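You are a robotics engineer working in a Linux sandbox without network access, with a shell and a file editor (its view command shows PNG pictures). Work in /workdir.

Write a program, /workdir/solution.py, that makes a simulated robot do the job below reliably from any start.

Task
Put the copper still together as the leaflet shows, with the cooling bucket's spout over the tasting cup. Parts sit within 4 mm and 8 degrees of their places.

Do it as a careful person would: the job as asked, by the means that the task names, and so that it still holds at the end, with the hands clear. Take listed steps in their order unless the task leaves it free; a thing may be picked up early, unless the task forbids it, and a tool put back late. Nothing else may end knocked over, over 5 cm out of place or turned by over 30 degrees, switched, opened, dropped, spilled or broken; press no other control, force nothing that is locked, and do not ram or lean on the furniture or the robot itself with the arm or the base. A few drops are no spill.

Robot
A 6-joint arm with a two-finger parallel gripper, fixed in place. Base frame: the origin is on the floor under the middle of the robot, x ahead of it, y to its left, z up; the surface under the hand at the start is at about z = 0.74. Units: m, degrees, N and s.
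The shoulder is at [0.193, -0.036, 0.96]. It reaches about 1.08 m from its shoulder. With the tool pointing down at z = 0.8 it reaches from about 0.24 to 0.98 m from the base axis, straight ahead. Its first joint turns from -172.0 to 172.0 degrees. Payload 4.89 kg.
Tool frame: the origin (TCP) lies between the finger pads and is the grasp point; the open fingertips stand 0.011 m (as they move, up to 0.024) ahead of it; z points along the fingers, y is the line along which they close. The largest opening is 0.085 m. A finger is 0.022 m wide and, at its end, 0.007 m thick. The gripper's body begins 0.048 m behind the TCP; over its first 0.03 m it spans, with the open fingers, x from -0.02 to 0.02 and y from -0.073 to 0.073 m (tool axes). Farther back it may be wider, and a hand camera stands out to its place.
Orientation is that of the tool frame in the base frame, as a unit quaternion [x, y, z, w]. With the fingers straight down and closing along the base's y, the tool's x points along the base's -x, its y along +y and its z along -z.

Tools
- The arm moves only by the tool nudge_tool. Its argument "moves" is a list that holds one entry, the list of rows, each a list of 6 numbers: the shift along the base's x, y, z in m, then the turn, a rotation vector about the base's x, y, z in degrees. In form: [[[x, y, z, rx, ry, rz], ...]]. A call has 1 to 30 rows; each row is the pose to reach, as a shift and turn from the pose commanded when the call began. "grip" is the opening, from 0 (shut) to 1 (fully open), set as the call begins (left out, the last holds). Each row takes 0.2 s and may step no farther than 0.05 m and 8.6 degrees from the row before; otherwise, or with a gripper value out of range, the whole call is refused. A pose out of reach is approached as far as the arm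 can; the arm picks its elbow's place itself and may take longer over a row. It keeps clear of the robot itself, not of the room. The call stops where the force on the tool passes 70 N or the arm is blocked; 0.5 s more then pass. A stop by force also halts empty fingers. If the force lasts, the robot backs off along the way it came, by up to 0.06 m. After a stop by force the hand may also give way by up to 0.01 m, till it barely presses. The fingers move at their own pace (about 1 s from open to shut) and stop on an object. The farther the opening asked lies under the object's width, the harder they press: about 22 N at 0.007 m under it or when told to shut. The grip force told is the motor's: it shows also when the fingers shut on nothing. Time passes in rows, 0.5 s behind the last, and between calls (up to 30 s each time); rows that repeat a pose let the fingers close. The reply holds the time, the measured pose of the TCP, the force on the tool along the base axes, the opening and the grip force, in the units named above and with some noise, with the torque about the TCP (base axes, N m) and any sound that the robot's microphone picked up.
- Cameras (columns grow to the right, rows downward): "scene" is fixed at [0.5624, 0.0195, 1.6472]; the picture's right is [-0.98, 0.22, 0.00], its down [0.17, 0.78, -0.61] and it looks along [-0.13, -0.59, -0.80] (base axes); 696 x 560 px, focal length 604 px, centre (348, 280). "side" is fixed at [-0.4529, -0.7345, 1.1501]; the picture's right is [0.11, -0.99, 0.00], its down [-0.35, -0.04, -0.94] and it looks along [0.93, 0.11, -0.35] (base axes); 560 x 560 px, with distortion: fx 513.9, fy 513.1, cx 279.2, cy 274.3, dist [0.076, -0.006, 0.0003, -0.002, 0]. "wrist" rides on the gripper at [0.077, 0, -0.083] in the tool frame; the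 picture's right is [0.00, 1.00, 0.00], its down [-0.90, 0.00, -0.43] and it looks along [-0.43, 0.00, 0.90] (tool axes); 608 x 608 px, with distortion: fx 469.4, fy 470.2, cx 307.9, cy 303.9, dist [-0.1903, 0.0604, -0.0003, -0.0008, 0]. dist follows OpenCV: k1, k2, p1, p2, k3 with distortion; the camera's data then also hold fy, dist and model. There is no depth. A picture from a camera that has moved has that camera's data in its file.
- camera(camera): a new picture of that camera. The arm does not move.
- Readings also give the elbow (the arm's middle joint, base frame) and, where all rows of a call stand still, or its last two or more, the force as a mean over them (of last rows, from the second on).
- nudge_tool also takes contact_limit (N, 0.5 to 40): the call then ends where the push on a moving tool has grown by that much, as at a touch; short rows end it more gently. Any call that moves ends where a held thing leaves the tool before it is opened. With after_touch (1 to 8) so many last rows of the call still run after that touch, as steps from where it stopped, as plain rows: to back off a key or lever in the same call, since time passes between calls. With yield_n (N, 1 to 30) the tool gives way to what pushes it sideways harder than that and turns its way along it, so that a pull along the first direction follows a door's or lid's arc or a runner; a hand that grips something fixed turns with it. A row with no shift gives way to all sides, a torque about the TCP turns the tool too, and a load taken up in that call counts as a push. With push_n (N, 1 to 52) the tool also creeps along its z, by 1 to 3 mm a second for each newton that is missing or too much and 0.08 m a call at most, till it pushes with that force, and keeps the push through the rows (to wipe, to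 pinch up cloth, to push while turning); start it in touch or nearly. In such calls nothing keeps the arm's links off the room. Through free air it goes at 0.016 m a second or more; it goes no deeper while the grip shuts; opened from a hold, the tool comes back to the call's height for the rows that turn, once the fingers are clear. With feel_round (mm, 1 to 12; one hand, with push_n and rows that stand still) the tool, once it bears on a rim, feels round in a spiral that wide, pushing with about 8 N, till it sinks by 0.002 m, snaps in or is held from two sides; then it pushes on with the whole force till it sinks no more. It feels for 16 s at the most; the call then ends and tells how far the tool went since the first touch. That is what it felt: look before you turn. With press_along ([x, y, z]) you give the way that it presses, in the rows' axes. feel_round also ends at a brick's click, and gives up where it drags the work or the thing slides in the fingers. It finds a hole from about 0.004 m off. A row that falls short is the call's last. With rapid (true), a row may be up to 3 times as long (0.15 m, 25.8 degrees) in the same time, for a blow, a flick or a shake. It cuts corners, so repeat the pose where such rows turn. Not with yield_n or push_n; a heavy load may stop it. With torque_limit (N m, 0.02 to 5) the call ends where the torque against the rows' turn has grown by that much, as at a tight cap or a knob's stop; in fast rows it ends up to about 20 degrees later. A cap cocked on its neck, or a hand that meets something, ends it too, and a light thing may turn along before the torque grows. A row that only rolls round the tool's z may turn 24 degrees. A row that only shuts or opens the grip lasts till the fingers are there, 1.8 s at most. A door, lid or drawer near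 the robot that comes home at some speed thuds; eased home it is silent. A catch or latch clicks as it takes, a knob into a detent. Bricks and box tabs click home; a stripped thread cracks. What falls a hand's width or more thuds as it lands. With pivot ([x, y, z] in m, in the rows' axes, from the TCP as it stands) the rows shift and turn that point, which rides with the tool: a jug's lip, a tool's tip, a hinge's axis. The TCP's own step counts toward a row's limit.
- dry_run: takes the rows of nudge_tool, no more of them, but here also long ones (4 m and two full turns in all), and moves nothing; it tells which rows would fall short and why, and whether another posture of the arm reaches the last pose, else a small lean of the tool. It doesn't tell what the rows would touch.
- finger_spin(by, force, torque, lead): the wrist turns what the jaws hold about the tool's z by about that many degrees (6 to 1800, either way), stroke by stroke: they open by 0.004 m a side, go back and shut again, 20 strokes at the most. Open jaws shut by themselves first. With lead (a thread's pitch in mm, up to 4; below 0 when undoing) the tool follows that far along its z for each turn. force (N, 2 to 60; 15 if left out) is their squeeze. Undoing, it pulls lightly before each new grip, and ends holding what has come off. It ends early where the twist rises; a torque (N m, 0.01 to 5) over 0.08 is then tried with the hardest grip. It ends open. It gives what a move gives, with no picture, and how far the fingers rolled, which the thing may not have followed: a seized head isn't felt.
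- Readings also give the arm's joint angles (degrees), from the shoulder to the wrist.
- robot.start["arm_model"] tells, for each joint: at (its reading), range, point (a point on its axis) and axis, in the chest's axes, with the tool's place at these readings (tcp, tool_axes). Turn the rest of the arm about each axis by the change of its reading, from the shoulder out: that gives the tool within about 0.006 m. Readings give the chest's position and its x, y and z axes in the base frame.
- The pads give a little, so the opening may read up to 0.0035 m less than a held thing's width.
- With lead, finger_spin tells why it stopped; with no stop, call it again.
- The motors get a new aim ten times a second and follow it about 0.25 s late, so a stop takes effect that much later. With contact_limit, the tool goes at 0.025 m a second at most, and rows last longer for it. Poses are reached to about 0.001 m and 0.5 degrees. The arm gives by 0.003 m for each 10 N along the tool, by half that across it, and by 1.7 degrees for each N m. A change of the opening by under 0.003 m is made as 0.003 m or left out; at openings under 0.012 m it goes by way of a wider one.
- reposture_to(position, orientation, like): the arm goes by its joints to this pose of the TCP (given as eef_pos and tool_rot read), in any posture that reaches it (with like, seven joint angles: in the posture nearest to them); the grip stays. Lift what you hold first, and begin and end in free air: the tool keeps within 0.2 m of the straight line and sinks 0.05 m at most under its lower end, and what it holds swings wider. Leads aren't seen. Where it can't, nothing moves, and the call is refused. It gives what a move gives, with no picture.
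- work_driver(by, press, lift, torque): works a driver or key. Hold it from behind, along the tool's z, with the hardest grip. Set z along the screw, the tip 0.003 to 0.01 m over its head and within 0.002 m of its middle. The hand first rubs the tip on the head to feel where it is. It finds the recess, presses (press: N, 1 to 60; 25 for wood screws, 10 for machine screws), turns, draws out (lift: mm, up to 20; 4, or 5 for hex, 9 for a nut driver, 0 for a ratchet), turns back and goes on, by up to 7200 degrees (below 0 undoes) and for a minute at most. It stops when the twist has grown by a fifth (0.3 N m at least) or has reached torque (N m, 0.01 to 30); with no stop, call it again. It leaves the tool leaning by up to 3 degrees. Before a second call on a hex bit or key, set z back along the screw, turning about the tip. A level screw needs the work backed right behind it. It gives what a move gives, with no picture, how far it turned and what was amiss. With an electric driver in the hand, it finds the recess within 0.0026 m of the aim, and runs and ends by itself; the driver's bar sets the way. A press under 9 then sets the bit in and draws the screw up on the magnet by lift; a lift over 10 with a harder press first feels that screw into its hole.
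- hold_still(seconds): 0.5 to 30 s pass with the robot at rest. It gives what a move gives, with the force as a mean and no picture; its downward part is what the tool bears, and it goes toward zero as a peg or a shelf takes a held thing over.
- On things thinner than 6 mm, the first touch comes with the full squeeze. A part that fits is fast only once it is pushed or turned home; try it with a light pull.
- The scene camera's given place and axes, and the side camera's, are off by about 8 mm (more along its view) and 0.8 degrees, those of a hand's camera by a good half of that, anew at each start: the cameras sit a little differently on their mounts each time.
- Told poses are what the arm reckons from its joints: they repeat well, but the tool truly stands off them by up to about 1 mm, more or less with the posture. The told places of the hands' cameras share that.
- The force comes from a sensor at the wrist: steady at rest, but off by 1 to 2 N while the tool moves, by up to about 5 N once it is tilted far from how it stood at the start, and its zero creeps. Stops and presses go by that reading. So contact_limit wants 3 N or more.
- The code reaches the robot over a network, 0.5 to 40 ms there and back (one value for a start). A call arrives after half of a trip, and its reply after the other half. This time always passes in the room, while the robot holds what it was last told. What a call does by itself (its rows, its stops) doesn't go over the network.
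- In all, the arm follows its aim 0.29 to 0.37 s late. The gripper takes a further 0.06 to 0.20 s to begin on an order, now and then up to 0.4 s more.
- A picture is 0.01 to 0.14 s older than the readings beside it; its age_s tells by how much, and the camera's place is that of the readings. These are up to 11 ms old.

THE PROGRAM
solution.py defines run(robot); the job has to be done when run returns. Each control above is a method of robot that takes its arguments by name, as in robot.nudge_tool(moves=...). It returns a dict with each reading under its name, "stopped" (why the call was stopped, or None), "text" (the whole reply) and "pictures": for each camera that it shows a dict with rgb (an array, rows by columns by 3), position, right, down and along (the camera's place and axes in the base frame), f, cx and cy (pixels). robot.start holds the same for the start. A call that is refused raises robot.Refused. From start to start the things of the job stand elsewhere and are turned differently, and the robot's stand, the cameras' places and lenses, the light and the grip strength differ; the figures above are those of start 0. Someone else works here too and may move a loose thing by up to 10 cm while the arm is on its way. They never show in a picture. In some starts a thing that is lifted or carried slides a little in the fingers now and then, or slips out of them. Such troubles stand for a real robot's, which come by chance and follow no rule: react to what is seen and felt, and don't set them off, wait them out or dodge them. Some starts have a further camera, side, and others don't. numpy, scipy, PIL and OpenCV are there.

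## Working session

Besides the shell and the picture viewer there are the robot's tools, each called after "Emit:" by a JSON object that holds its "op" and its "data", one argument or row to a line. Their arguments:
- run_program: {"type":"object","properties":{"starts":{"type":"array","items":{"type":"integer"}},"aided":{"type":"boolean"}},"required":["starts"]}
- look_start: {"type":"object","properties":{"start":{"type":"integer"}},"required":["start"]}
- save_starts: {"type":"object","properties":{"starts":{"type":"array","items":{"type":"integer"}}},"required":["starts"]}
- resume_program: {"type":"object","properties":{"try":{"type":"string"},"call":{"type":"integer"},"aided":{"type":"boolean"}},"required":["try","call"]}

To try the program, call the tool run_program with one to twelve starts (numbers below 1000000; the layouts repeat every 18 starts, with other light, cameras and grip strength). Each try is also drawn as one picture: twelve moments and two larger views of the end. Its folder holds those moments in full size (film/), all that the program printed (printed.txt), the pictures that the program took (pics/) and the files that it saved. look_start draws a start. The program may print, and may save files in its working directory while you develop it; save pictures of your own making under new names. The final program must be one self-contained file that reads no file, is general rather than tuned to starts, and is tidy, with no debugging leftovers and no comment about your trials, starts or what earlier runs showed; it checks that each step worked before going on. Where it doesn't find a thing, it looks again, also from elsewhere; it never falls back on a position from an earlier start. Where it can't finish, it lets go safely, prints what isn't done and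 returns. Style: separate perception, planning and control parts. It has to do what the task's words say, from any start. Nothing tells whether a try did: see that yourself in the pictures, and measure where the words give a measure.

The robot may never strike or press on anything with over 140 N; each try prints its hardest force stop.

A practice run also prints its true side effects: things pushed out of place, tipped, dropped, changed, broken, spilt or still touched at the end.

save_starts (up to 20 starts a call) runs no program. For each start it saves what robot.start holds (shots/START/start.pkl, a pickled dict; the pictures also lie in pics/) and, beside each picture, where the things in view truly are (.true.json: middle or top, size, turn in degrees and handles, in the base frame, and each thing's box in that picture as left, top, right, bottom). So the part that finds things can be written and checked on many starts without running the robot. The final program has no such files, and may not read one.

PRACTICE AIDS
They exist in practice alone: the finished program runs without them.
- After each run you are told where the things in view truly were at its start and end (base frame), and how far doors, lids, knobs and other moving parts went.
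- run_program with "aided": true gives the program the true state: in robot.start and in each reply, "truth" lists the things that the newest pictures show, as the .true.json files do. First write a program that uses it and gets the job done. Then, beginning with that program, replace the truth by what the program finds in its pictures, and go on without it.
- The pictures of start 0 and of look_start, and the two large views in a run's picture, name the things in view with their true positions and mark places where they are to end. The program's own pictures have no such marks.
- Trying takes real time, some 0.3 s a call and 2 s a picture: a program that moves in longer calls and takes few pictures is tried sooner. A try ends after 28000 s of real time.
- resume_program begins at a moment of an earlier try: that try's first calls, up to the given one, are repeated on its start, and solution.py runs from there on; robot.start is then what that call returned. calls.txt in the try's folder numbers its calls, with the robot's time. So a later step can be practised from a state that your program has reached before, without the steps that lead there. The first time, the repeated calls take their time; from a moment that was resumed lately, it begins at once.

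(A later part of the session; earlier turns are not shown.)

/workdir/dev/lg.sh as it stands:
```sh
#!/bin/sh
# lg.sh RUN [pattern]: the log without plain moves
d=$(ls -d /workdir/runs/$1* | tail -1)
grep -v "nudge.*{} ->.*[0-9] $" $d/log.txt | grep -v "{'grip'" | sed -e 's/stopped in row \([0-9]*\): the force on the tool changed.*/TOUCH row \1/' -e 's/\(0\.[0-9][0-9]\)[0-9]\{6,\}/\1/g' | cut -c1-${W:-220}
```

View /workdir/runs/023_start30/film.png

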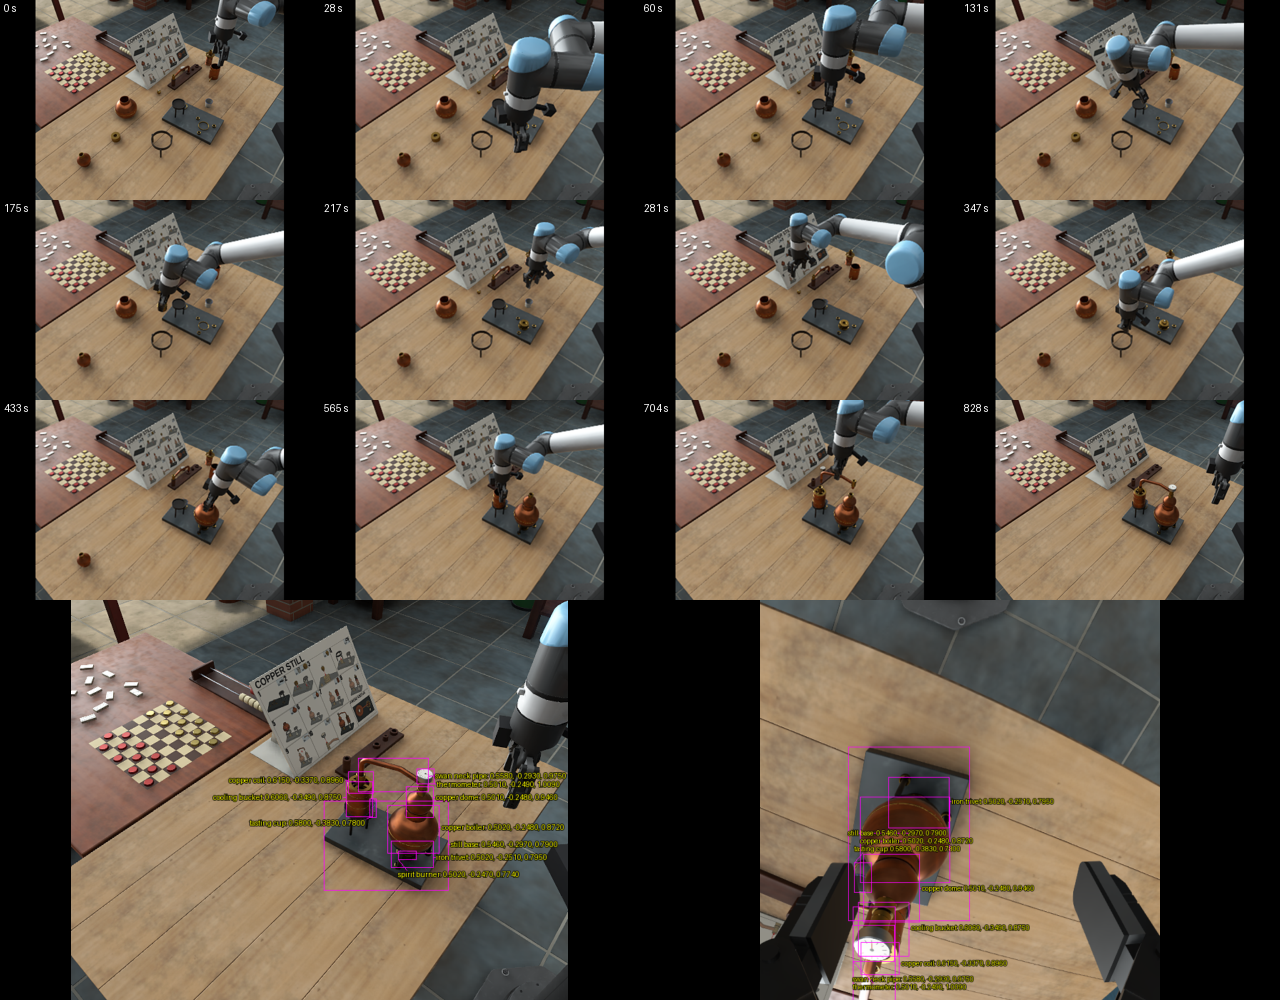

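```bash
cd /workdir; sh dev/lg.sh 023_start30 | grep -n -A32 "fetch coil" | head -70
```

```text
316:[251 t581 c88] fetch coil
317-[251 t581 c89] choose_hold coil => coil w20 tool (358.5,-758.5,845.8 y95.1 t180.0) part (358.5,-758.5,740.0 y95.1 t0.0)
318-[251 t581 c89] take coil  
319-[251 t581 c89] reach_for coil  
320-[254 t592 c89]    cam 83
321-[254 t592 c89] follow coil  => True 0.73 coil (358.8,-758.3,740.0 y106.0 t0.0) err[-0.2, 0.7, 0.6] truth(y-143.0 t0 z[0.74, 0.845])
322-[254 t592 c89] reach_for raised Mishap('something has been moved') 
323-[254 t592 c89] take raised Mishap('something has been moved') 
324-[254 t592 c89] fetch raised Mishap('something has been moved') 
325:[254 t592 c89] fetch coil
326-[254 t592 c89] choose_hold coil => coil w20 tool (358.8,-758.3,845.8 y106.0 t180.0) part (358.8,-758.3,740.0 y106.0 t0.0)
327-[254 t592 c89] take coil  
328-[254 t592 c89] reach_for coil  
329-[256 t595 c90]    cam 84
330-[256 t595 c90] follow coil  => True 0.85 coil (358.8,-758.4,740.0 y126.2 t0.0) err[-0.2, 0.6, 0.6] truth(y-143.0 t0 z[0.74, 0.845])
331-[256 t595 c90] reach_for raised Mishap('something has been moved') 
332-[256 t595 c90] take raised Mishap('something has been moved') 
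333-[256 t595 c90] fetch raised Mishap('something has been moved') 
334:[256 t595 c90] fetch coil
335-[256 t595 c90] choose_hold coil => coil w20 tool (358.8,-758.4,845.8 y111.2 t180.0) part (358.8,-758.4,740.0 y126.2 t0.0)
336-[256 t595 c90] take coil  
337-[256 t595 c90] reach_for coil  
338-[258 t597 c90]    cam 85
339-[258 t597 c90] follow coil  => True 0.85 coil (358.6,-758.3,740.0 y126.7 t0.0) err[-0.4, 0.7, 0.6] truth(y-143.0 t0 z[0.74, 0.845])
340-[261 t602 c90]    cam 86
341-[261 t602 c90] follow coil  => True 0.79 coil (358.8,-758.3,740.0 y126.5 t0.0) err[-0.2, 0.7, 0.6] truth(y-143.0 t0 z[0.74, 0.845])
342-[263 t607 c90]     nudge 15 [0.4, 0.1, -39.8, -0.1, 0.1, -0.2] {'contact_limit': 4} -> [0.3587, -0.7583, 0.846] F [0.1, 0.0, 0.1] M [0.0, 0.01, 0.0] g 0.0328 0.0 
343-[265 t612 c90]     nudge 12 [0.0, 0.0, 40.0, 0.0, 0.0, 0.0] {'contact_limit': 15} -> [0.3587, -0.7583, 0.8862] F [0.0, 0.1, -1.4] M [-0.03, -0.01, 0.0] g 0.0208 21.8 
344-[266 t612 c90]    cam 87
345-[266 t612 c91] in hand 0.72
346-[266 t612 c91] look  => hold (0.3,-0.3,106.3 y-15.9 t178.3) part (357.8,-756.1,780.1 y127.1 t1.4) err[-0.5, 0.2, -0.3] truth(y-143.0 t0 z[0.78, 0.885])
347-[266 t612 c91] seat 
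348-[270 t622 c91]    cam 88
349-[270 t622 c91] in hand 0.68
350-[270 t622 c91] look  => hold (0.8,-0.5,113.0 y-13.2 t177.5) part (614.1,-336.3,941.5 y139.6 t0.7) err[-0.3, 0.0, -0.9] truth(y-131.0 t1 z[0.942, 1.048])
351-[272 t624 c91]    cam 89
352-[272 t624 c91] in hand 0.74
353-[272 t624 c91] look  => hold (0.7,-0.4,112.9 y-13.0 t177.7) part (615.6,-337.3,947.8 y142.2 t0.5) err[-0.5, 0.4, -0.6] truth(y-128.0 t2 z[0.947, 1.054])
354-[272 t624 c91] follow still base  => True 0.86 still ba (545.0,-297.8,740.0 y-37.7 t0.0) err[-0.8, -0.6, -0.0] truth(y-38.0 t0 z[0.74, 0.84])
355-[272 t624 c91] follow cooling bucket  => True 0.54 cooling  (615.4,-337.1,833.0 y-37.5 t0.0) err[-0.2, -0.5, 0.5] truth(y-38.0 t0 z[0.833, 0.918])
356-[274 t626 c92]    cam 90
357-[274 t626 c92] in hand 0.74
358-[274 t626 c92] look  => hold (1.1,-0.5,113.1 y-13.0 t177.0) part (614.9,-336.4,925.8 y142.2 t0.8) err[-0.5, 0.7, -0.6] truth(y-128.0 t1 z[0.926, 1.032])
359-[274 t626 c92] follow still base  => True 0.86 still ba (545.3,-298.4,740.0 y-37.6 t0.0) err[-0.5, -1.1, -0.0] truth(y-38.0 t0 z[0.74, 0.84])
360-[274 t626 c92] follow cooling bucket  => True 0.49 cooling  (615.8,-337.4,833.0 y-37.5 t0.0) err[0.1, -0.7, 0.5] truth(y-38.0 t0 z[0.833, 0.918])
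361-[276 t633 c92]     nudge 26 [0.0, 0.2, -38.5, -0.1, 0.0, 0.1] {'contact_limit': 4} -> [0.6152, -0.3367, 0.9967] F [0.0, -0.3, -1.1] M [0.04, 0.0, 0.01] g 0.0208 22.1 
362-[277 t639 c92]     nudge 26 [0.2, 0.2, -37.1, -0.2, 0.0, 0.2] {'contact_limit': 4} -> [0.6155, -0.3362, 0.9598] F [-0.2, -0.1, -0.9] M [0.03, -0.03, 0.0] g 0.0208 21.6 
363-[278 t642 c92]     nudge 14 [-0.1, -0.3, -7.7, -0.1, 0.1, -0.3] {'contact_limit': 3} -> [0.6155, -0.3359, 0.9567] F [0.0, -0.3, -1.2] M [0.05, 0.0, 0.0] g 0.0208 21.7 TOUCH row 10
364-[279 t642 c92]    cam 91
365-[279 t642 c92] in hand 0.64
366-[279 t642 c92] look  => hold (1.3,-0.6,112.8 y-13.2 t176.0) part (615.0,-336.6,843.8 y143.0 t0.8) err[-0.2, -0.1, -0.6] truth(y-128.0 t0 z[0.844, 0.949])
```

Emit:
{"op": "run_program", "data": {
  "starts": [100,101,102,103,104,105,106,107,108,109,110,111],
  "aided": true
}}

```text
start 100: the program ran to its end; ended at 778 s after 350 calls; force stops 0; side effects: none; picture: runs/024_start100/film.png
truly, at the start (base frame, m): still base middle [0.563, -0.246, 0.79], turned -50.0 degrees; spirit burner middle [0.736, -0.15, 0.754], turned 39.0 degrees; wick holder middle [0.396, -0.792, 0.754], turned 113.0 degrees; tasting cup middle [0.234, -0.693, 0.76], turned 75.0 degrees; iron trivet middle [0.713, -0.422, 0.775], turned 43.0 degrees; copper boiler middle [0.963, -0.129, 0.79], turned -136.0 degrees; copper dome middle [0.826, -0.186, 0.778], turned 159.0 degrees; cooling bucket middle [0.46, -0.457, 0.782], turned -125.0 degrees; copper coil middle [0.243, -0.46, 0.792], turned 69.0 degrees; swan neck pipe middle [0.485, -0.592, 0.792], turned -135.0 degrees; thermometer middle [0.401, -0.506, 0.755], turned -153.0 degrees
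truly, at the end (base frame, m): still base middle [0.563, -0.246, 0.79], turned -50.0 degrees; spirit burner middle [0.529, -0.189, 0.774], turned 34.0 degrees; wick holder middle [0.529, -0.189, 0.792], turned 107.0 degrees; tasting cup middle [0.58, -0.336, 0.78], turned -152.0 degrees; iron trivet middle [0.526, -0.187, 0.795], turned 71.0 degrees; copper boiler middle [0.53, -0.189, 0.872], turned -134.0 degrees; copper dome middle [0.529, -0.188, 0.946], turned 163.0 degrees; cooling bucket middle [0.611, -0.308, 0.875], turned -49.0 degrees; copper coil middle [0.623, -0.298, 0.896], turned 131.0 degrees; swan neck pipe middle [0.576, -0.243, 0.975], turned -49.0 degrees; thermometer middle [0.529, -0.189, 1.009], turned -147.0 degrees
The still is assembled.

start 101: the program ran to its end; ended at 878 s after 380 calls; force stops 0; side effects: none; picture: runs/024_start101/film.png
truly, at the start (base frame, m): still base middle [0.56, -0.128, 0.79], turned -1.0 degrees; spirit burner middle [0.568, 0.006, 0.754], turned -9.0 degrees; wick holder middle [0.732, -0.527, 0.754], turned -57.0 degrees; tasting cup middle [0.758, -0.262, 0.76], turned 59.0 degrees; iron trivet middle [0.695, 0.067, 0.775], turned -17.0 degrees; copper boiler middle [0.78, -0.085, 0.79], turned -100.0 degrees; copper dome middle [0.931, 0.008, 0.778], turned -67.0 degrees; cooling bucket middle [0.536, -0.579, 0.782], turned -49.0 degrees; copper coil middle [0.578, -0.305, 0.792], turned -163.0 degrees; swan neck pipe middle [0.785, -0.427, 0.792], turned -90.0 degrees; thermometer middle [0.699, -0.458, 0.755], turned 81.0 degrees
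truly, at the end (base frame, m): still base middle [0.56, -0.128, 0.79], turned -1.0 degrees; spirit burner middle [0.496, -0.116, 0.774], turned -7.0 degrees; wick holder middle [0.497, -0.116, 0.792], turned -63.0 degrees; tasting cup middle [0.639, -0.175, 0.78], turned 63.0 degrees; iron trivet middle [0.495, -0.113, 0.795], turned -1.0 degrees; copper boiler middle [0.495, -0.116, 0.872], turned -95.0 degrees; copper dome middle [0.496, -0.116, 0.946], turned -79.0 degrees; cooling bucket middle [0.641, -0.133, 0.875], turned -1.0 degrees; copper coil middle [0.641, -0.117, 0.896], turned 179.0 degrees; swan neck pipe middle [0.567, -0.117, 0.975], turned 0.0 degrees; thermometer middle [0.496, -0.117, 1.009], turned 109.0 degrees
truly, parts that move: fifth red game bead slides from 0 (shut) to 228 (open) mm: 0 at the start, 0 to 0 on the way, 0 at the end; fourth red game bead slides from 0 (shut) to 228 (open) mm: 0 at the start, 0 to 0 on the way, 0 at the end; third red game bead slides from 0 (shut) to 228 (open) mm: 0 at the start, 0 to 0 on the way, 0 at the end
Step 2: the tasting cup wasn't there.
Step 8: something has been moved.
The still is assembled.

start 102: the program ran to its end; ended at 1280 s after 524 calls; force stops 0; side effects: none; picture: runs/024_start102/film.png
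truly, at the start (base frame, m): still base middle [0.546, -0.297, 0.79], turned -38.0 degrees; spirit burner middle [0.928, -0.221, 0.754], turned -48.0 degrees; wick holder middle [0.702, -0.51, 0.754], turned -52.0 degrees; tasting cup middle [0.443, -0.394, 0.76], turned -34.0 degrees; iron trivet middle [0.718, -0.159, 0.775], turned -129.0 degrees; copper boiler middle [0.882, -0.385, 0.79], turned -37.0 degrees; copper dome middle [1.055, -0.104, 0.778], turned 123.0 degrees; cooling bucket middle [0.368, -0.614, 0.782], turned 142.0 degrees; copper coil middle [0.359, -0.758, 0.792], turned -143.0 degrees; swan neck pipe middle [0.562, -0.611, 0.792], turned -137.0 degrees; thermometer middle [0.538, -0.697, 0.755], turned -37.0 degrees
truly, at the end (base frame, m): still base middle [0.546, -0.297, 0.79], turned -38.0 degrees; spirit burner middle [0.502, -0.249, 0.774], turned -46.0 degrees; wick holder middle [0.502, -0.249, 0.792], turned -58.0 degrees; tasting cup middle [0.581, -0.383, 0.78], turned -107.0 degrees; iron trivet middle [0.503, -0.251, 0.795], turned -158.0 degrees; copper boiler middle [0.501, -0.248, 0.872], turned -47.0 degrees; copper dome middle [0.501, -0.248, 0.946], turned 93.0 degrees; cooling bucket middle [0.609, -0.351, 0.875], turned -30.0 degrees; copper coil middle [0.616, -0.338, 0.896], turned -122.0 degrees; swan neck pipe middle [0.558, -0.293, 0.975], turned -38.0 degrees; thermometer middle [0.501, -0.248, 1.009], turned -27.0 degrees
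truly, parts that move: sixth cream game bead slides from 0 (shut) to 228 (open) mm: 0 at the start, 0 to 0 on the way, 0 at the end; fifth cream game bead slides from 0 (shut) to 228 (open) mm: 0 at the start, 0 to 0 on the way, 0 at the end; fifth red game bead slides from 0 (shut) to 228 (open) mm: 0 at the start, 0 to 0 on the way, 0 at the end
Step 6: the dome is not in the fingers.
Step 9: stopped in row 7: the held thing left the tool; the commanded pose is now the measured one.
The still is assembled.

start 103: the program ran to its end; ended at 1160 s after 486 calls; force stops 0; side effects: none; picture: runs/024_start103/film.png
truly, at the start (base frame, m): still base middle [0.512, -0.289, 0.79], turned 139.0 degrees; spirit burner middle [0.717, -0.1, 0.754], turned -157.0 degrees; wick holder middle [0.467, -0.442, 0.754], turned 63.0 degrees; tasting cup middle [0.404, -0.421, 0.76], turned -163.0 degrees; iron trivet middle [0.735, -0.251, 0.775], turned 81.0 degrees; copper boiler middle [0.96, -0.381, 0.79], turned -61.0 degrees; copper dome middle [0.629, -0.171, 0.778], turned 132.0 degrees; cooling bucket middle [0.303, -0.31, 0.782], turned -156.0 degrees; copper coil middle [0.607, -0.507, 0.792], turned -28.0 degrees; swan neck pipe middle [0.482, -0.594, 0.792], turned -131.0 degrees; thermometer middle [0.471, -0.714, 0.755], turned 140.0 degrees
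truly, at the end (base frame, m): still base middle [0.512, -0.289, 0.79], turned 139.0 degrees; spirit burner middle [0.552, -0.341, 0.774], turned 149.0 degrees; wick holder middle [0.552, -0.341, 0.792], turned 72.0 degrees; tasting cup middle [0.482, -0.201, 0.78], turned 131.0 degrees; iron trivet middle [0.552, -0.337, 0.795], turned 18.0 degrees; copper boiler middle [0.553, -0.341, 0.872], turned -77.0 degrees; copper dome middle [0.552, -0.341, 0.946], turned 135.0 degrees; cooling bucket middle [0.453, -0.233, 0.875], turned 138.0 degrees; copper coil middle [0.442, -0.245, 0.896], turned -43.0 degrees; swan neck pipe middle [0.498, -0.294, 0.975], turned 138.0 degrees; thermometer middle [0.552, -0.341, 1.009], turned 138.0 degrees
truly, parts that move: sixth red game bead slides from 0 (shut) to 228 (open) mm: 0 at the start, 0 to 0 on the way, 0 at the end; fifth cream game bead slides from 0 (shut) to 228 (open) mm: 0 at the start, 0 to 0 on the way, 0 at the end; fifth red game bead slides from 0 (shut) to 228 (open) mm: 0 at the start, 0 to 0 on the way, 0 at the end
Step 1: stopped in row 6: the held thing left the tool; the commanded pose is now the measured one.
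Step 7: the cooling bucket is not in the fingers.
Step 7: the cooling bucket wasn't there.
Step 9: the swan neck caught on the rim of its seat.
Step 9: the swan neck caught on the rim of its seat.
Step 9: the swan neck caught on the rim of its seat.
The still is assembled.

start 104: the program ran to its end; ended at 745 s after 341 calls; force stops 0; side effects: none; picture: runs/024_start104/film.png
truly, at the start (base frame, m): still base middle [0.53, -0.357, 0.79], turned 147.0 degrees; spirit burner middle [0.733, -0.027, 0.754], turned 130.0 degrees; wick holder middle [0.318, -0.639, 0.754], turned 57.0 degrees; tasting cup middle [0.426, -0.469, 0.76], turned -98.0 degrees; iron trivet middle [0.587, -0.152, 0.775], turned -144.0 degrees; copper boiler middle [0.803, -0.305, 0.79], turned 151.0 degrees; copper dome middle [0.978, -0.235, 0.778], turned 103.0 degrees; cooling bucket middle [0.73, -0.482, 0.782], turned 117.0 degrees; copper coil middle [0.387, -0.577, 0.792], turned 29.0 degrees; swan neck pipe middle [0.465, -0.644, 0.792], turned -131.0 degrees; thermometer middle [0.356, -0.45, 0.755], turned 19.0 degrees; pipe stand middle [0.435, -0.679, 0.769], turned -131.0 degrees
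truly, at the end (base frame, m): still base middle [0.53, -0.357, 0.79], turned 147.0 degrees; spirit burner middle [0.578, -0.403, 0.774], turned 133.0 degrees; wick holder middle [0.578, -0.402, 0.792], turned 65.0 degrees; tasting cup middle [0.488, -0.275, 0.78], turned -160.0 degrees; iron trivet middle [0.577, -0.405, 0.795], turned 147.0 degrees; copper boiler middle [0.578, -0.403, 0.872], turned 146.0 degrees; copper dome middle [0.579, -0.403, 0.946], turned 93.0 degrees; cooling bucket middle [0.465, -0.31, 0.875], turned 147.0 degrees; copper coil middle [0.456, -0.324, 0.896], turned 53.0 degrees; swan neck pipe middle [0.518, -0.364, 0.975], turned 147.0 degrees; thermometer middle [0.577, -0.403, 1.009], turned 46.0 degrees
The still is assembled.

start 105: the program ran to its end; ended at 3049 s after 1047 calls; force stops 0; side effects: none; picture: runs/024_start105/film.png
truly, at the start (base frame, m): still base middle [0.521, -0.473, 0.79], turned 137.0 degrees; spirit burner middle [0.634, -0.045, 0.754], turned -57.0 degrees; wick holder middle [0.566, -0.689, 0.754], turned -22.0 degrees; tasting cup middle [0.271, -0.766, 0.76], turned 134.0 degrees; iron trivet middle [0.613, -0.247, 0.775], turned 6.0 degrees; copper boiler middle [0.72, -0.4, 0.79], turned 138.0 degrees; copper dome middle [0.857, -0.31, 0.778], turned 108.0 degrees; cooling bucket middle [0.356, -0.579, 0.782], turned -13.0 degrees; copper coil middle [0.18, -0.534, 0.792], turned -89.0 degrees; swan neck pipe middle [0.463, -0.768, 0.792], turned -139.0 degrees; thermometer middle [0.354, -0.74, 0.755], turned 138.0 degrees
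truly, at the end (base frame, m): still base middle [0.521, -0.473, 0.79], turned 137.0 degrees; spirit burner middle [0.56, -0.527, 0.774], turned -60.0 degrees; wick holder middle [0.56, -0.527, 0.792], turned -23.0 degrees; tasting cup middle [0.494, -0.384, 0.78], turned 79.0 degrees; iron trivet middle [0.559, -0.522, 0.795], turned 17.0 degrees; copper boiler middle [0.561, -0.526, 0.872], turned 129.0 degrees; copper dome middle [0.562, -0.527, 0.946], turned 105.0 degrees; cooling bucket middle [0.466, -0.415, 0.875], turned 137.0 degrees; copper coil middle [0.455, -0.428, 0.896], turned -43.0 degrees; swan neck pipe middle [0.511, -0.476, 0.976], turned 134.0 degrees; thermometer middle [0.778, -0.318, 0.755], turned -26.0 degrees
Step 8: something has been moved.
Step 10: the thermometer has turned in the fingers.
Step 10: the thermometer caught on the rim of its seat.
Step 10: the thermometer caught on the rim of its seat.
Step 10: the thermometer wasn't there.
Step 10: the thermometer wasn't there.
Step 10: the thermometer wasn't there.
Step 10: the thermometer wasn't there.
Step 10: the thermometer wasn't there.
Step 10: the thermometer wasn't there.
Step 10: the thermometer wasn't there.
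Step 10: the thermometer wasn't there.
Step 10: the thermometer wasn't there.
Step 10: the thermometer wasn't there.
Step 10: the thermometer wasn't there.
Step 10: the thermometer wasn't there.
Step 10: the thermometer wasn't there.
Step 10: the thermometer wasn't there.
Step 10: the thermometer wasn't there.
Step 10: the thermometer wasn't there.
Step 10: the thermometer wasn't there.
Step 10: the thermometer wasn't there.
Step 10: the thermometer wasn't there.
Step 10: the thermometer wasn't there.
Step 10: the thermometer wasn't there.
Step 10: the thermometer wasn't there.
Step 10: the thermometer wasn't there.
Stopped: the thermometer didn't go into its seat.
Not in place: thermometer.

start 106: the program ran to its end; ended at 1114 s after 461 calls; force stops 0; side effects: none; picture: runs/024_start106/film.png
truly, at the start (base frame, m): still base middle [0.549, -0.386, 0.79], turned -36.0 degrees; spirit burner middle [0.904, -0.076, 0.754], turned -179.0 degrees; wick holder middle [0.365, -0.851, 0.754], turned 25.0 degrees; tasting cup middle [0.245, -0.811, 0.76], turned 120.0 degrees; iron trivet middle [0.725, -0.161, 0.775], turned 143.0 degrees; copper boiler middle [0.909, -0.297, 0.79], turned -70.0 degrees; copper dome middle [0.999, -0.153, 0.778], turned -158.0 degrees; cooling bucket middle [0.449, -0.611, 0.782], turned 154.0 degrees; copper coil middle [0.338, -0.461, 0.792], turned 70.0 degrees; swan neck pipe middle [0.505, -0.684, 0.792], turned -137.0 degrees; thermometer middle [0.614, -0.581, 0.755], turned -79.0 degrees
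truly, at the end (base frame, m): still base middle [0.549, -0.386, 0.79], turned -36.0 degrees; spirit burner middle [0.504, -0.338, 0.774], turned 177.0 degrees; wick holder middle [0.504, -0.338, 0.792], turned 32.0 degrees; tasting cup middle [0.586, -0.471, 0.78], turned 83.0 degrees; iron trivet middle [0.499, -0.337, 0.795], turned 84.0 degrees; copper boiler middle [0.503, -0.339, 0.872], turned -76.0 degrees; copper dome middle [0.503, -0.339, 0.946], turned -176.0 degrees; cooling bucket middle [0.612, -0.436, 0.875], turned -36.0 degrees; copper coil middle [0.621, -0.425, 0.896], turned 53.0 degrees; swan neck pipe middle [0.561, -0.381, 0.975], turned -36.0 degrees; thermometer middle [0.504, -0.34, 1.009], turned -36.0 degrees
truly, parts that move: third red game bead slides from 0 (shut) to 228 (open) mm: 0 at the start, 0 to 0 on the way, 0 at the end; third cream game bead slides from 0 (shut) to 228 (open) mm: 0 at the start, 0 to 0 on the way, 0 at the end
Step 7: stopped in row 6: the held thing left the tool; the commanded pose is now the measured one.
Step 7: something has been moved.
Step 7: something has been moved.
Step 8: something has been moved.
The still is assembled.

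start 107: the program ran to its end; ended at 783 s after 346 calls; force stops 0; side effects: none; picture: runs/024_start107/film.png
truly, at the start (base frame, m): still base middle [0.31, -0.399, 0.79], turned 138.0 degrees; spirit burner middle [0.403, -0.672, 0.754], turned -121.0 degrees; wick holder middle [0.383, -0.762, 0.754], turned -6.0 degrees; tasting cup middle [0.009, -0.67, 0.76], turned 149.0 degrees; iron trivet middle [0.538, -0.385, 0.775], turned 130.0 degrees; copper boiler middle [0.631, -0.548, 0.79], turned -31.0 degrees; copper dome middle [0.782, -0.518, 0.778], turned 87.0 degrees; cooling bucket middle [0.145, -0.637, 0.782], turned -108.0 degrees; copper coil middle [0.272, -0.583, 0.792], turned 77.0 degrees; swan neck pipe middle [0.289, -0.804, 0.792], turned -129.0 degrees; thermometer middle [0.063, -0.868, 0.755], turned -85.0 degrees
truly, at the end (base frame, m): still base middle [0.31, -0.399, 0.79], turned 138.0 degrees; spirit burner middle [0.35, -0.452, 0.774], turned -120.0 degrees; wick holder middle [0.35, -0.452, 0.792], turned -12.0 degrees; tasting cup middle [0.281, -0.312, 0.78], turned 163.0 degrees; iron trivet middle [0.348, -0.454, 0.795], turned 139.0 degrees; copper boiler middle [0.35, -0.452, 0.872], turned -25.0 degrees; copper dome middle [0.35, -0.453, 0.946], turned 79.0 degrees; cooling bucket middle [0.252, -0.343, 0.875], turned 139.0 degrees; copper coil middle [0.242, -0.355, 0.896], turned 49.0 degrees; swan neck pipe middle [0.297, -0.405, 0.975], turned 138.0 degrees; thermometer middle [0.349, -0.452, 1.009], turned -43.0 degrees
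truly, parts that move: sixth cream game bead slides from 0 (shut) to 228 (open) mm: 0 at the start, 0 to 0 on the way, 0 at the end; fifth cream game bead slides from 0 (shut) to 228 (open) mm: 0 at the start, 0 to 0 on the way, 0 at the end; fifth red game bead slides from 0 (shut) to 228 (open) mm: 0 at the start, 0 to 0 on the way, 0 at the end
The still is assembled.

start 108: the program ran to its end; ended at 1302 s after 505 calls; force stops 0; side effects: none; picture: runs/024_start108/film.png
truly, at the start (base frame, m): still base middle [0.382, -0.534, 0.79], turned -53.0 degrees; spirit burner middle [0.745, -0.315, 0.754], turned 110.0 degrees; wick holder middle [0.244, -0.783, 0.754], turned 125.0 degrees; tasting cup middle [0.022, -0.649, 0.76], turned 105.0 degrees; iron trivet middle [0.456, -0.266, 0.775], turned -110.0 degrees; copper boiler middle [0.695, -0.591, 0.79], turned -160.0 degrees; copper dome middle [0.788, -0.479, 0.778], turned 105.0 degrees; cooling bucket middle [0.288, -0.685, 0.782], turned -81.0 degrees; copper coil middle [0.145, -0.83, 0.792], turned -53.0 degrees; swan neck pipe middle [0.324, -0.785, 0.792], turned -133.0 degrees; thermometer middle [0.41, -0.763, 0.755], turned 153.0 degrees
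truly, at the end (base frame, m): still base middle [0.382, -0.534, 0.79], turned -53.0 degrees; spirit burner middle [0.352, -0.476, 0.774], turned 107.0 degrees; wick holder middle [0.352, -0.476, 0.792], turned 123.0 degrees; tasting cup middle [0.393, -0.626, 0.78], turned 60.0 degrees; iron trivet middle [0.349, -0.474, 0.795], turned 68.0 degrees; copper boiler middle [0.353, -0.476, 0.872], turned -166.0 degrees; copper dome middle [0.352, -0.476, 0.946], turned 94.0 degrees; cooling bucket middle [0.427, -0.6, 0.875], turned -53.0 degrees; copper coil middle [0.44, -0.591, 0.896], turned -53.0 degrees; swan neck pipe middle [0.396, -0.533, 0.975], turned -52.0 degrees; thermometer middle [0.352, -0.477, 1.009], turned 153.0 degrees
truly, parts that move: second cream game bead slides from 0 (shut) to 228 (open) mm: 0 at the start, 0 to 0 on the way, 0 at the end; second red game bead slides from 0 (shut) to 228 (open) mm: 0 at the start, 0 to 0 on the way, 0 at the end; first cream game bead slides from 0 (shut) to 228 (open) mm: 0 at the start, 0 to 0 on the way, 0 at the end
Step 4: stopped in row 10: the held thing left the tool; the commanded pose is now the measured one.
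Step 4: something has been moved.
Step 4: something has been moved.
Step 8: something has been moved.
Step 8: something has been moved.
Step 8: something has been moved.
Step 8: something has been moved.
Step 8: something has been moved.
Step 8: something has been moved.
Step 8: the coil wasn't there.
The still is assembled.

start 109: the program ran to its end; ended at 888 s after 407 calls; force stops 0; side effects: none; picture: runs/024_start109/film.png
truly, at the start (base frame, m): still base middle [0.646, -0.509, 0.79], turned -135.0 degrees; spirit burner middle [0.971, -0.315, 0.754], turned 34.0 degrees; wick holder middle [0.232, -0.775, 0.754], turned -23.0 degrees; tasting cup middle [0.426, -0.746, 0.76], turned 37.0 degrees; iron trivet middle [0.717, -0.264, 0.775], turned 107.0 degrees; copper boiler middle [0.878, -0.41, 0.79], turned -112.0 degrees; copper dome middle [0.806, -0.143, 0.778], turned 177.0 degrees; cooling bucket middle [0.34, -0.582, 0.782], turned 163.0 degrees; copper coil middle [0.339, -0.971, 0.792], turned 144.0 degrees; swan neck pipe middle [0.519, -0.763, 0.792], turned -135.0 degrees; thermometer middle [0.328, -0.71, 0.755], turned -154.0 degrees
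truly, at the end (base frame, m): still base middle [0.646, -0.509, 0.79], turned -135.0 degrees; spirit burner middle [0.701, -0.471, 0.774], turned 38.0 degrees; wick holder middle [0.7, -0.471, 0.792], turned -25.0 degrees; tasting cup middle [0.557, -0.532, 0.78], turned 62.0 degrees; iron trivet middle [0.697, -0.473, 0.795], turned 105.0 degrees; copper boiler middle [0.701, -0.472, 0.872], turned -113.0 degrees; copper dome middle [0.701, -0.472, 0.946], turned 169.0 degrees; cooling bucket middle [0.586, -0.562, 0.875], turned -135.0 degrees; copper coil middle [0.597, -0.573, 0.896], turned 136.0 degrees; swan neck pipe middle [0.649, -0.521, 0.975], turned -136.0 degrees; thermometer middle [0.7, -0.471, 1.009], turned -169.0 degrees
truly, parts that move: sixth red game bead slides from 0 (shut) to 228 (open) mm: 0 at the start, 0 to 0 on the way, 0 at the end; fifth red game bead slides from 0 (shut) to 228 (open) mm: 0 at the start, 0 to 0 on the way, 0 at the end; fifth cream game bead slides from 0 (shut) to 228 (open) mm: 0 at the start, 0 to 0 on the way, 0 at the end; fourth red game bead slides from 0 (shut) to 228 (open) mm: 0 at the start, 0 to 0 on the way, 0 at the end
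The still is assembled.

start 110: the program ran to its end; ended at 781 s after 347 calls; force stops 0; side effects: none; picture: runs/024_start110/film.png
truly, at the start (base frame, m): still base middle [0.708, -0.307, 0.79], turned -129.0 degrees; spirit burner middle [1.023, -0.256, 0.754], turned 42.0 degrees; wick holder middle [0.351, -0.714, 0.754], turned 131.0 degrees; tasting cup middle [0.509, -0.389, 0.76], turned 141.0 degrees; iron trivet middle [0.532, -0.1, 0.775], turned 100.0 degrees; copper boiler middle [0.795, 0.001, 0.79], turned 169.0 degrees; copper dome middle [0.937, -0.065, 0.778], turned -115.0 degrees; cooling bucket middle [0.47, -0.307, 0.782], turned 129.0 degrees; copper coil middle [0.359, -0.575, 0.792], turned -85.0 degrees; swan neck pipe middle [0.523, -0.611, 0.792], turned -137.0 degrees; thermometer middle [0.429, -0.482, 0.755], turned 113.0 degrees
truly, at the end (base frame, m): still base middle [0.708, -0.307, 0.79], turned -129.0 degrees; spirit burner middle [0.758, -0.263, 0.774], turned 30.0 degrees; wick holder middle [0.758, -0.264, 0.792], turned 136.0 degrees; tasting cup middle [0.622, -0.34, 0.78], turned 153.0 degrees; iron trivet middle [0.755, -0.264, 0.795], turned 111.0 degrees; copper boiler middle [0.759, -0.264, 0.872], turned 166.0 degrees; copper dome middle [0.758, -0.264, 0.946], turned -116.0 degrees; cooling bucket middle [0.655, -0.366, 0.875], turned -129.0 degrees; copper coil middle [0.667, -0.377, 0.896], turned -39.0 degrees; swan neck pipe middle [0.713, -0.32, 0.975], turned -129.0 degrees; thermometer middle [0.757, -0.263, 1.009], turned 60.0 degrees
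The still is assembled.

start 111: the program ran to its end; ended at 889 s after 381 calls; force stops 0; side effects: none; picture: runs/024_start111/film.png
truly, at the start (base frame, m): still base middle [0.609, -0.377, 0.79], turned -64.0 degrees; spirit burner middle [0.8, -0.013, 0.754], turned 80.0 degrees; wick holder middle [0.467, -0.455, 0.754], turned 153.0 degrees; tasting cup middle [0.235, -0.683, 0.76], turned 27.0 degrees; iron trivet middle [0.713, -0.165, 0.775], turned 31.0 degrees; copper boiler middle [0.869, -0.486, 0.79], turned 114.0 degrees; copper dome middle [0.992, -0.372, 0.778], turned -71.0 degrees; cooling bucket middle [0.341, -0.253, 0.782], turned -111.0 degrees; copper coil middle [0.431, -0.53, 0.792], turned 34.0 degrees; swan neck pipe middle [0.515, -0.609, 0.792], turned -134.0 degrees; thermometer middle [0.403, -0.609, 0.755], turned -31.0 degrees
truly, at the end (base frame, m): still base middle [0.609, -0.377, 0.79], turned -64.0 degrees; spirit burner middle [0.591, -0.313, 0.774], turned 79.0 degrees; wick holder middle [0.59, -0.313, 0.792], turned 155.0 degrees; tasting cup middle [0.602, -0.469, 0.78], turned 144.0 degrees; iron trivet middle [0.587, -0.312, 0.795], turned 57.0 degrees; copper boiler middle [0.59, -0.314, 0.872], turned 109.0 degrees; copper dome middle [0.589, -0.314, 0.946], turned -78.0 degrees; cooling bucket middle [0.641, -0.451, 0.875], turned -63.0 degrees; copper coil middle [0.654, -0.444, 0.896], turned 27.0 degrees; swan neck pipe middle [0.621, -0.378, 0.975], turned -64.0 degrees; thermometer middle [0.59, -0.314, 1.009], turned -26.0 degrees
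truly, parts that move: fourth cream game bead slides from 0 (shut) to 228 (open) mm: 0 at the start, 0 to 0 on the way, 0 at the end; third cream game bead slides from 0 (shut) to 228 (open) mm: 0 at the start, 0 to 0 on the way, 0 at the end; second cream game bead slides from 0 (shut) to 228 (open) mm: 0 at the start, 0 to 0 on the way, 0 at the end
Step 1: the spirit burner wasn't there.
The still is assembled.
```

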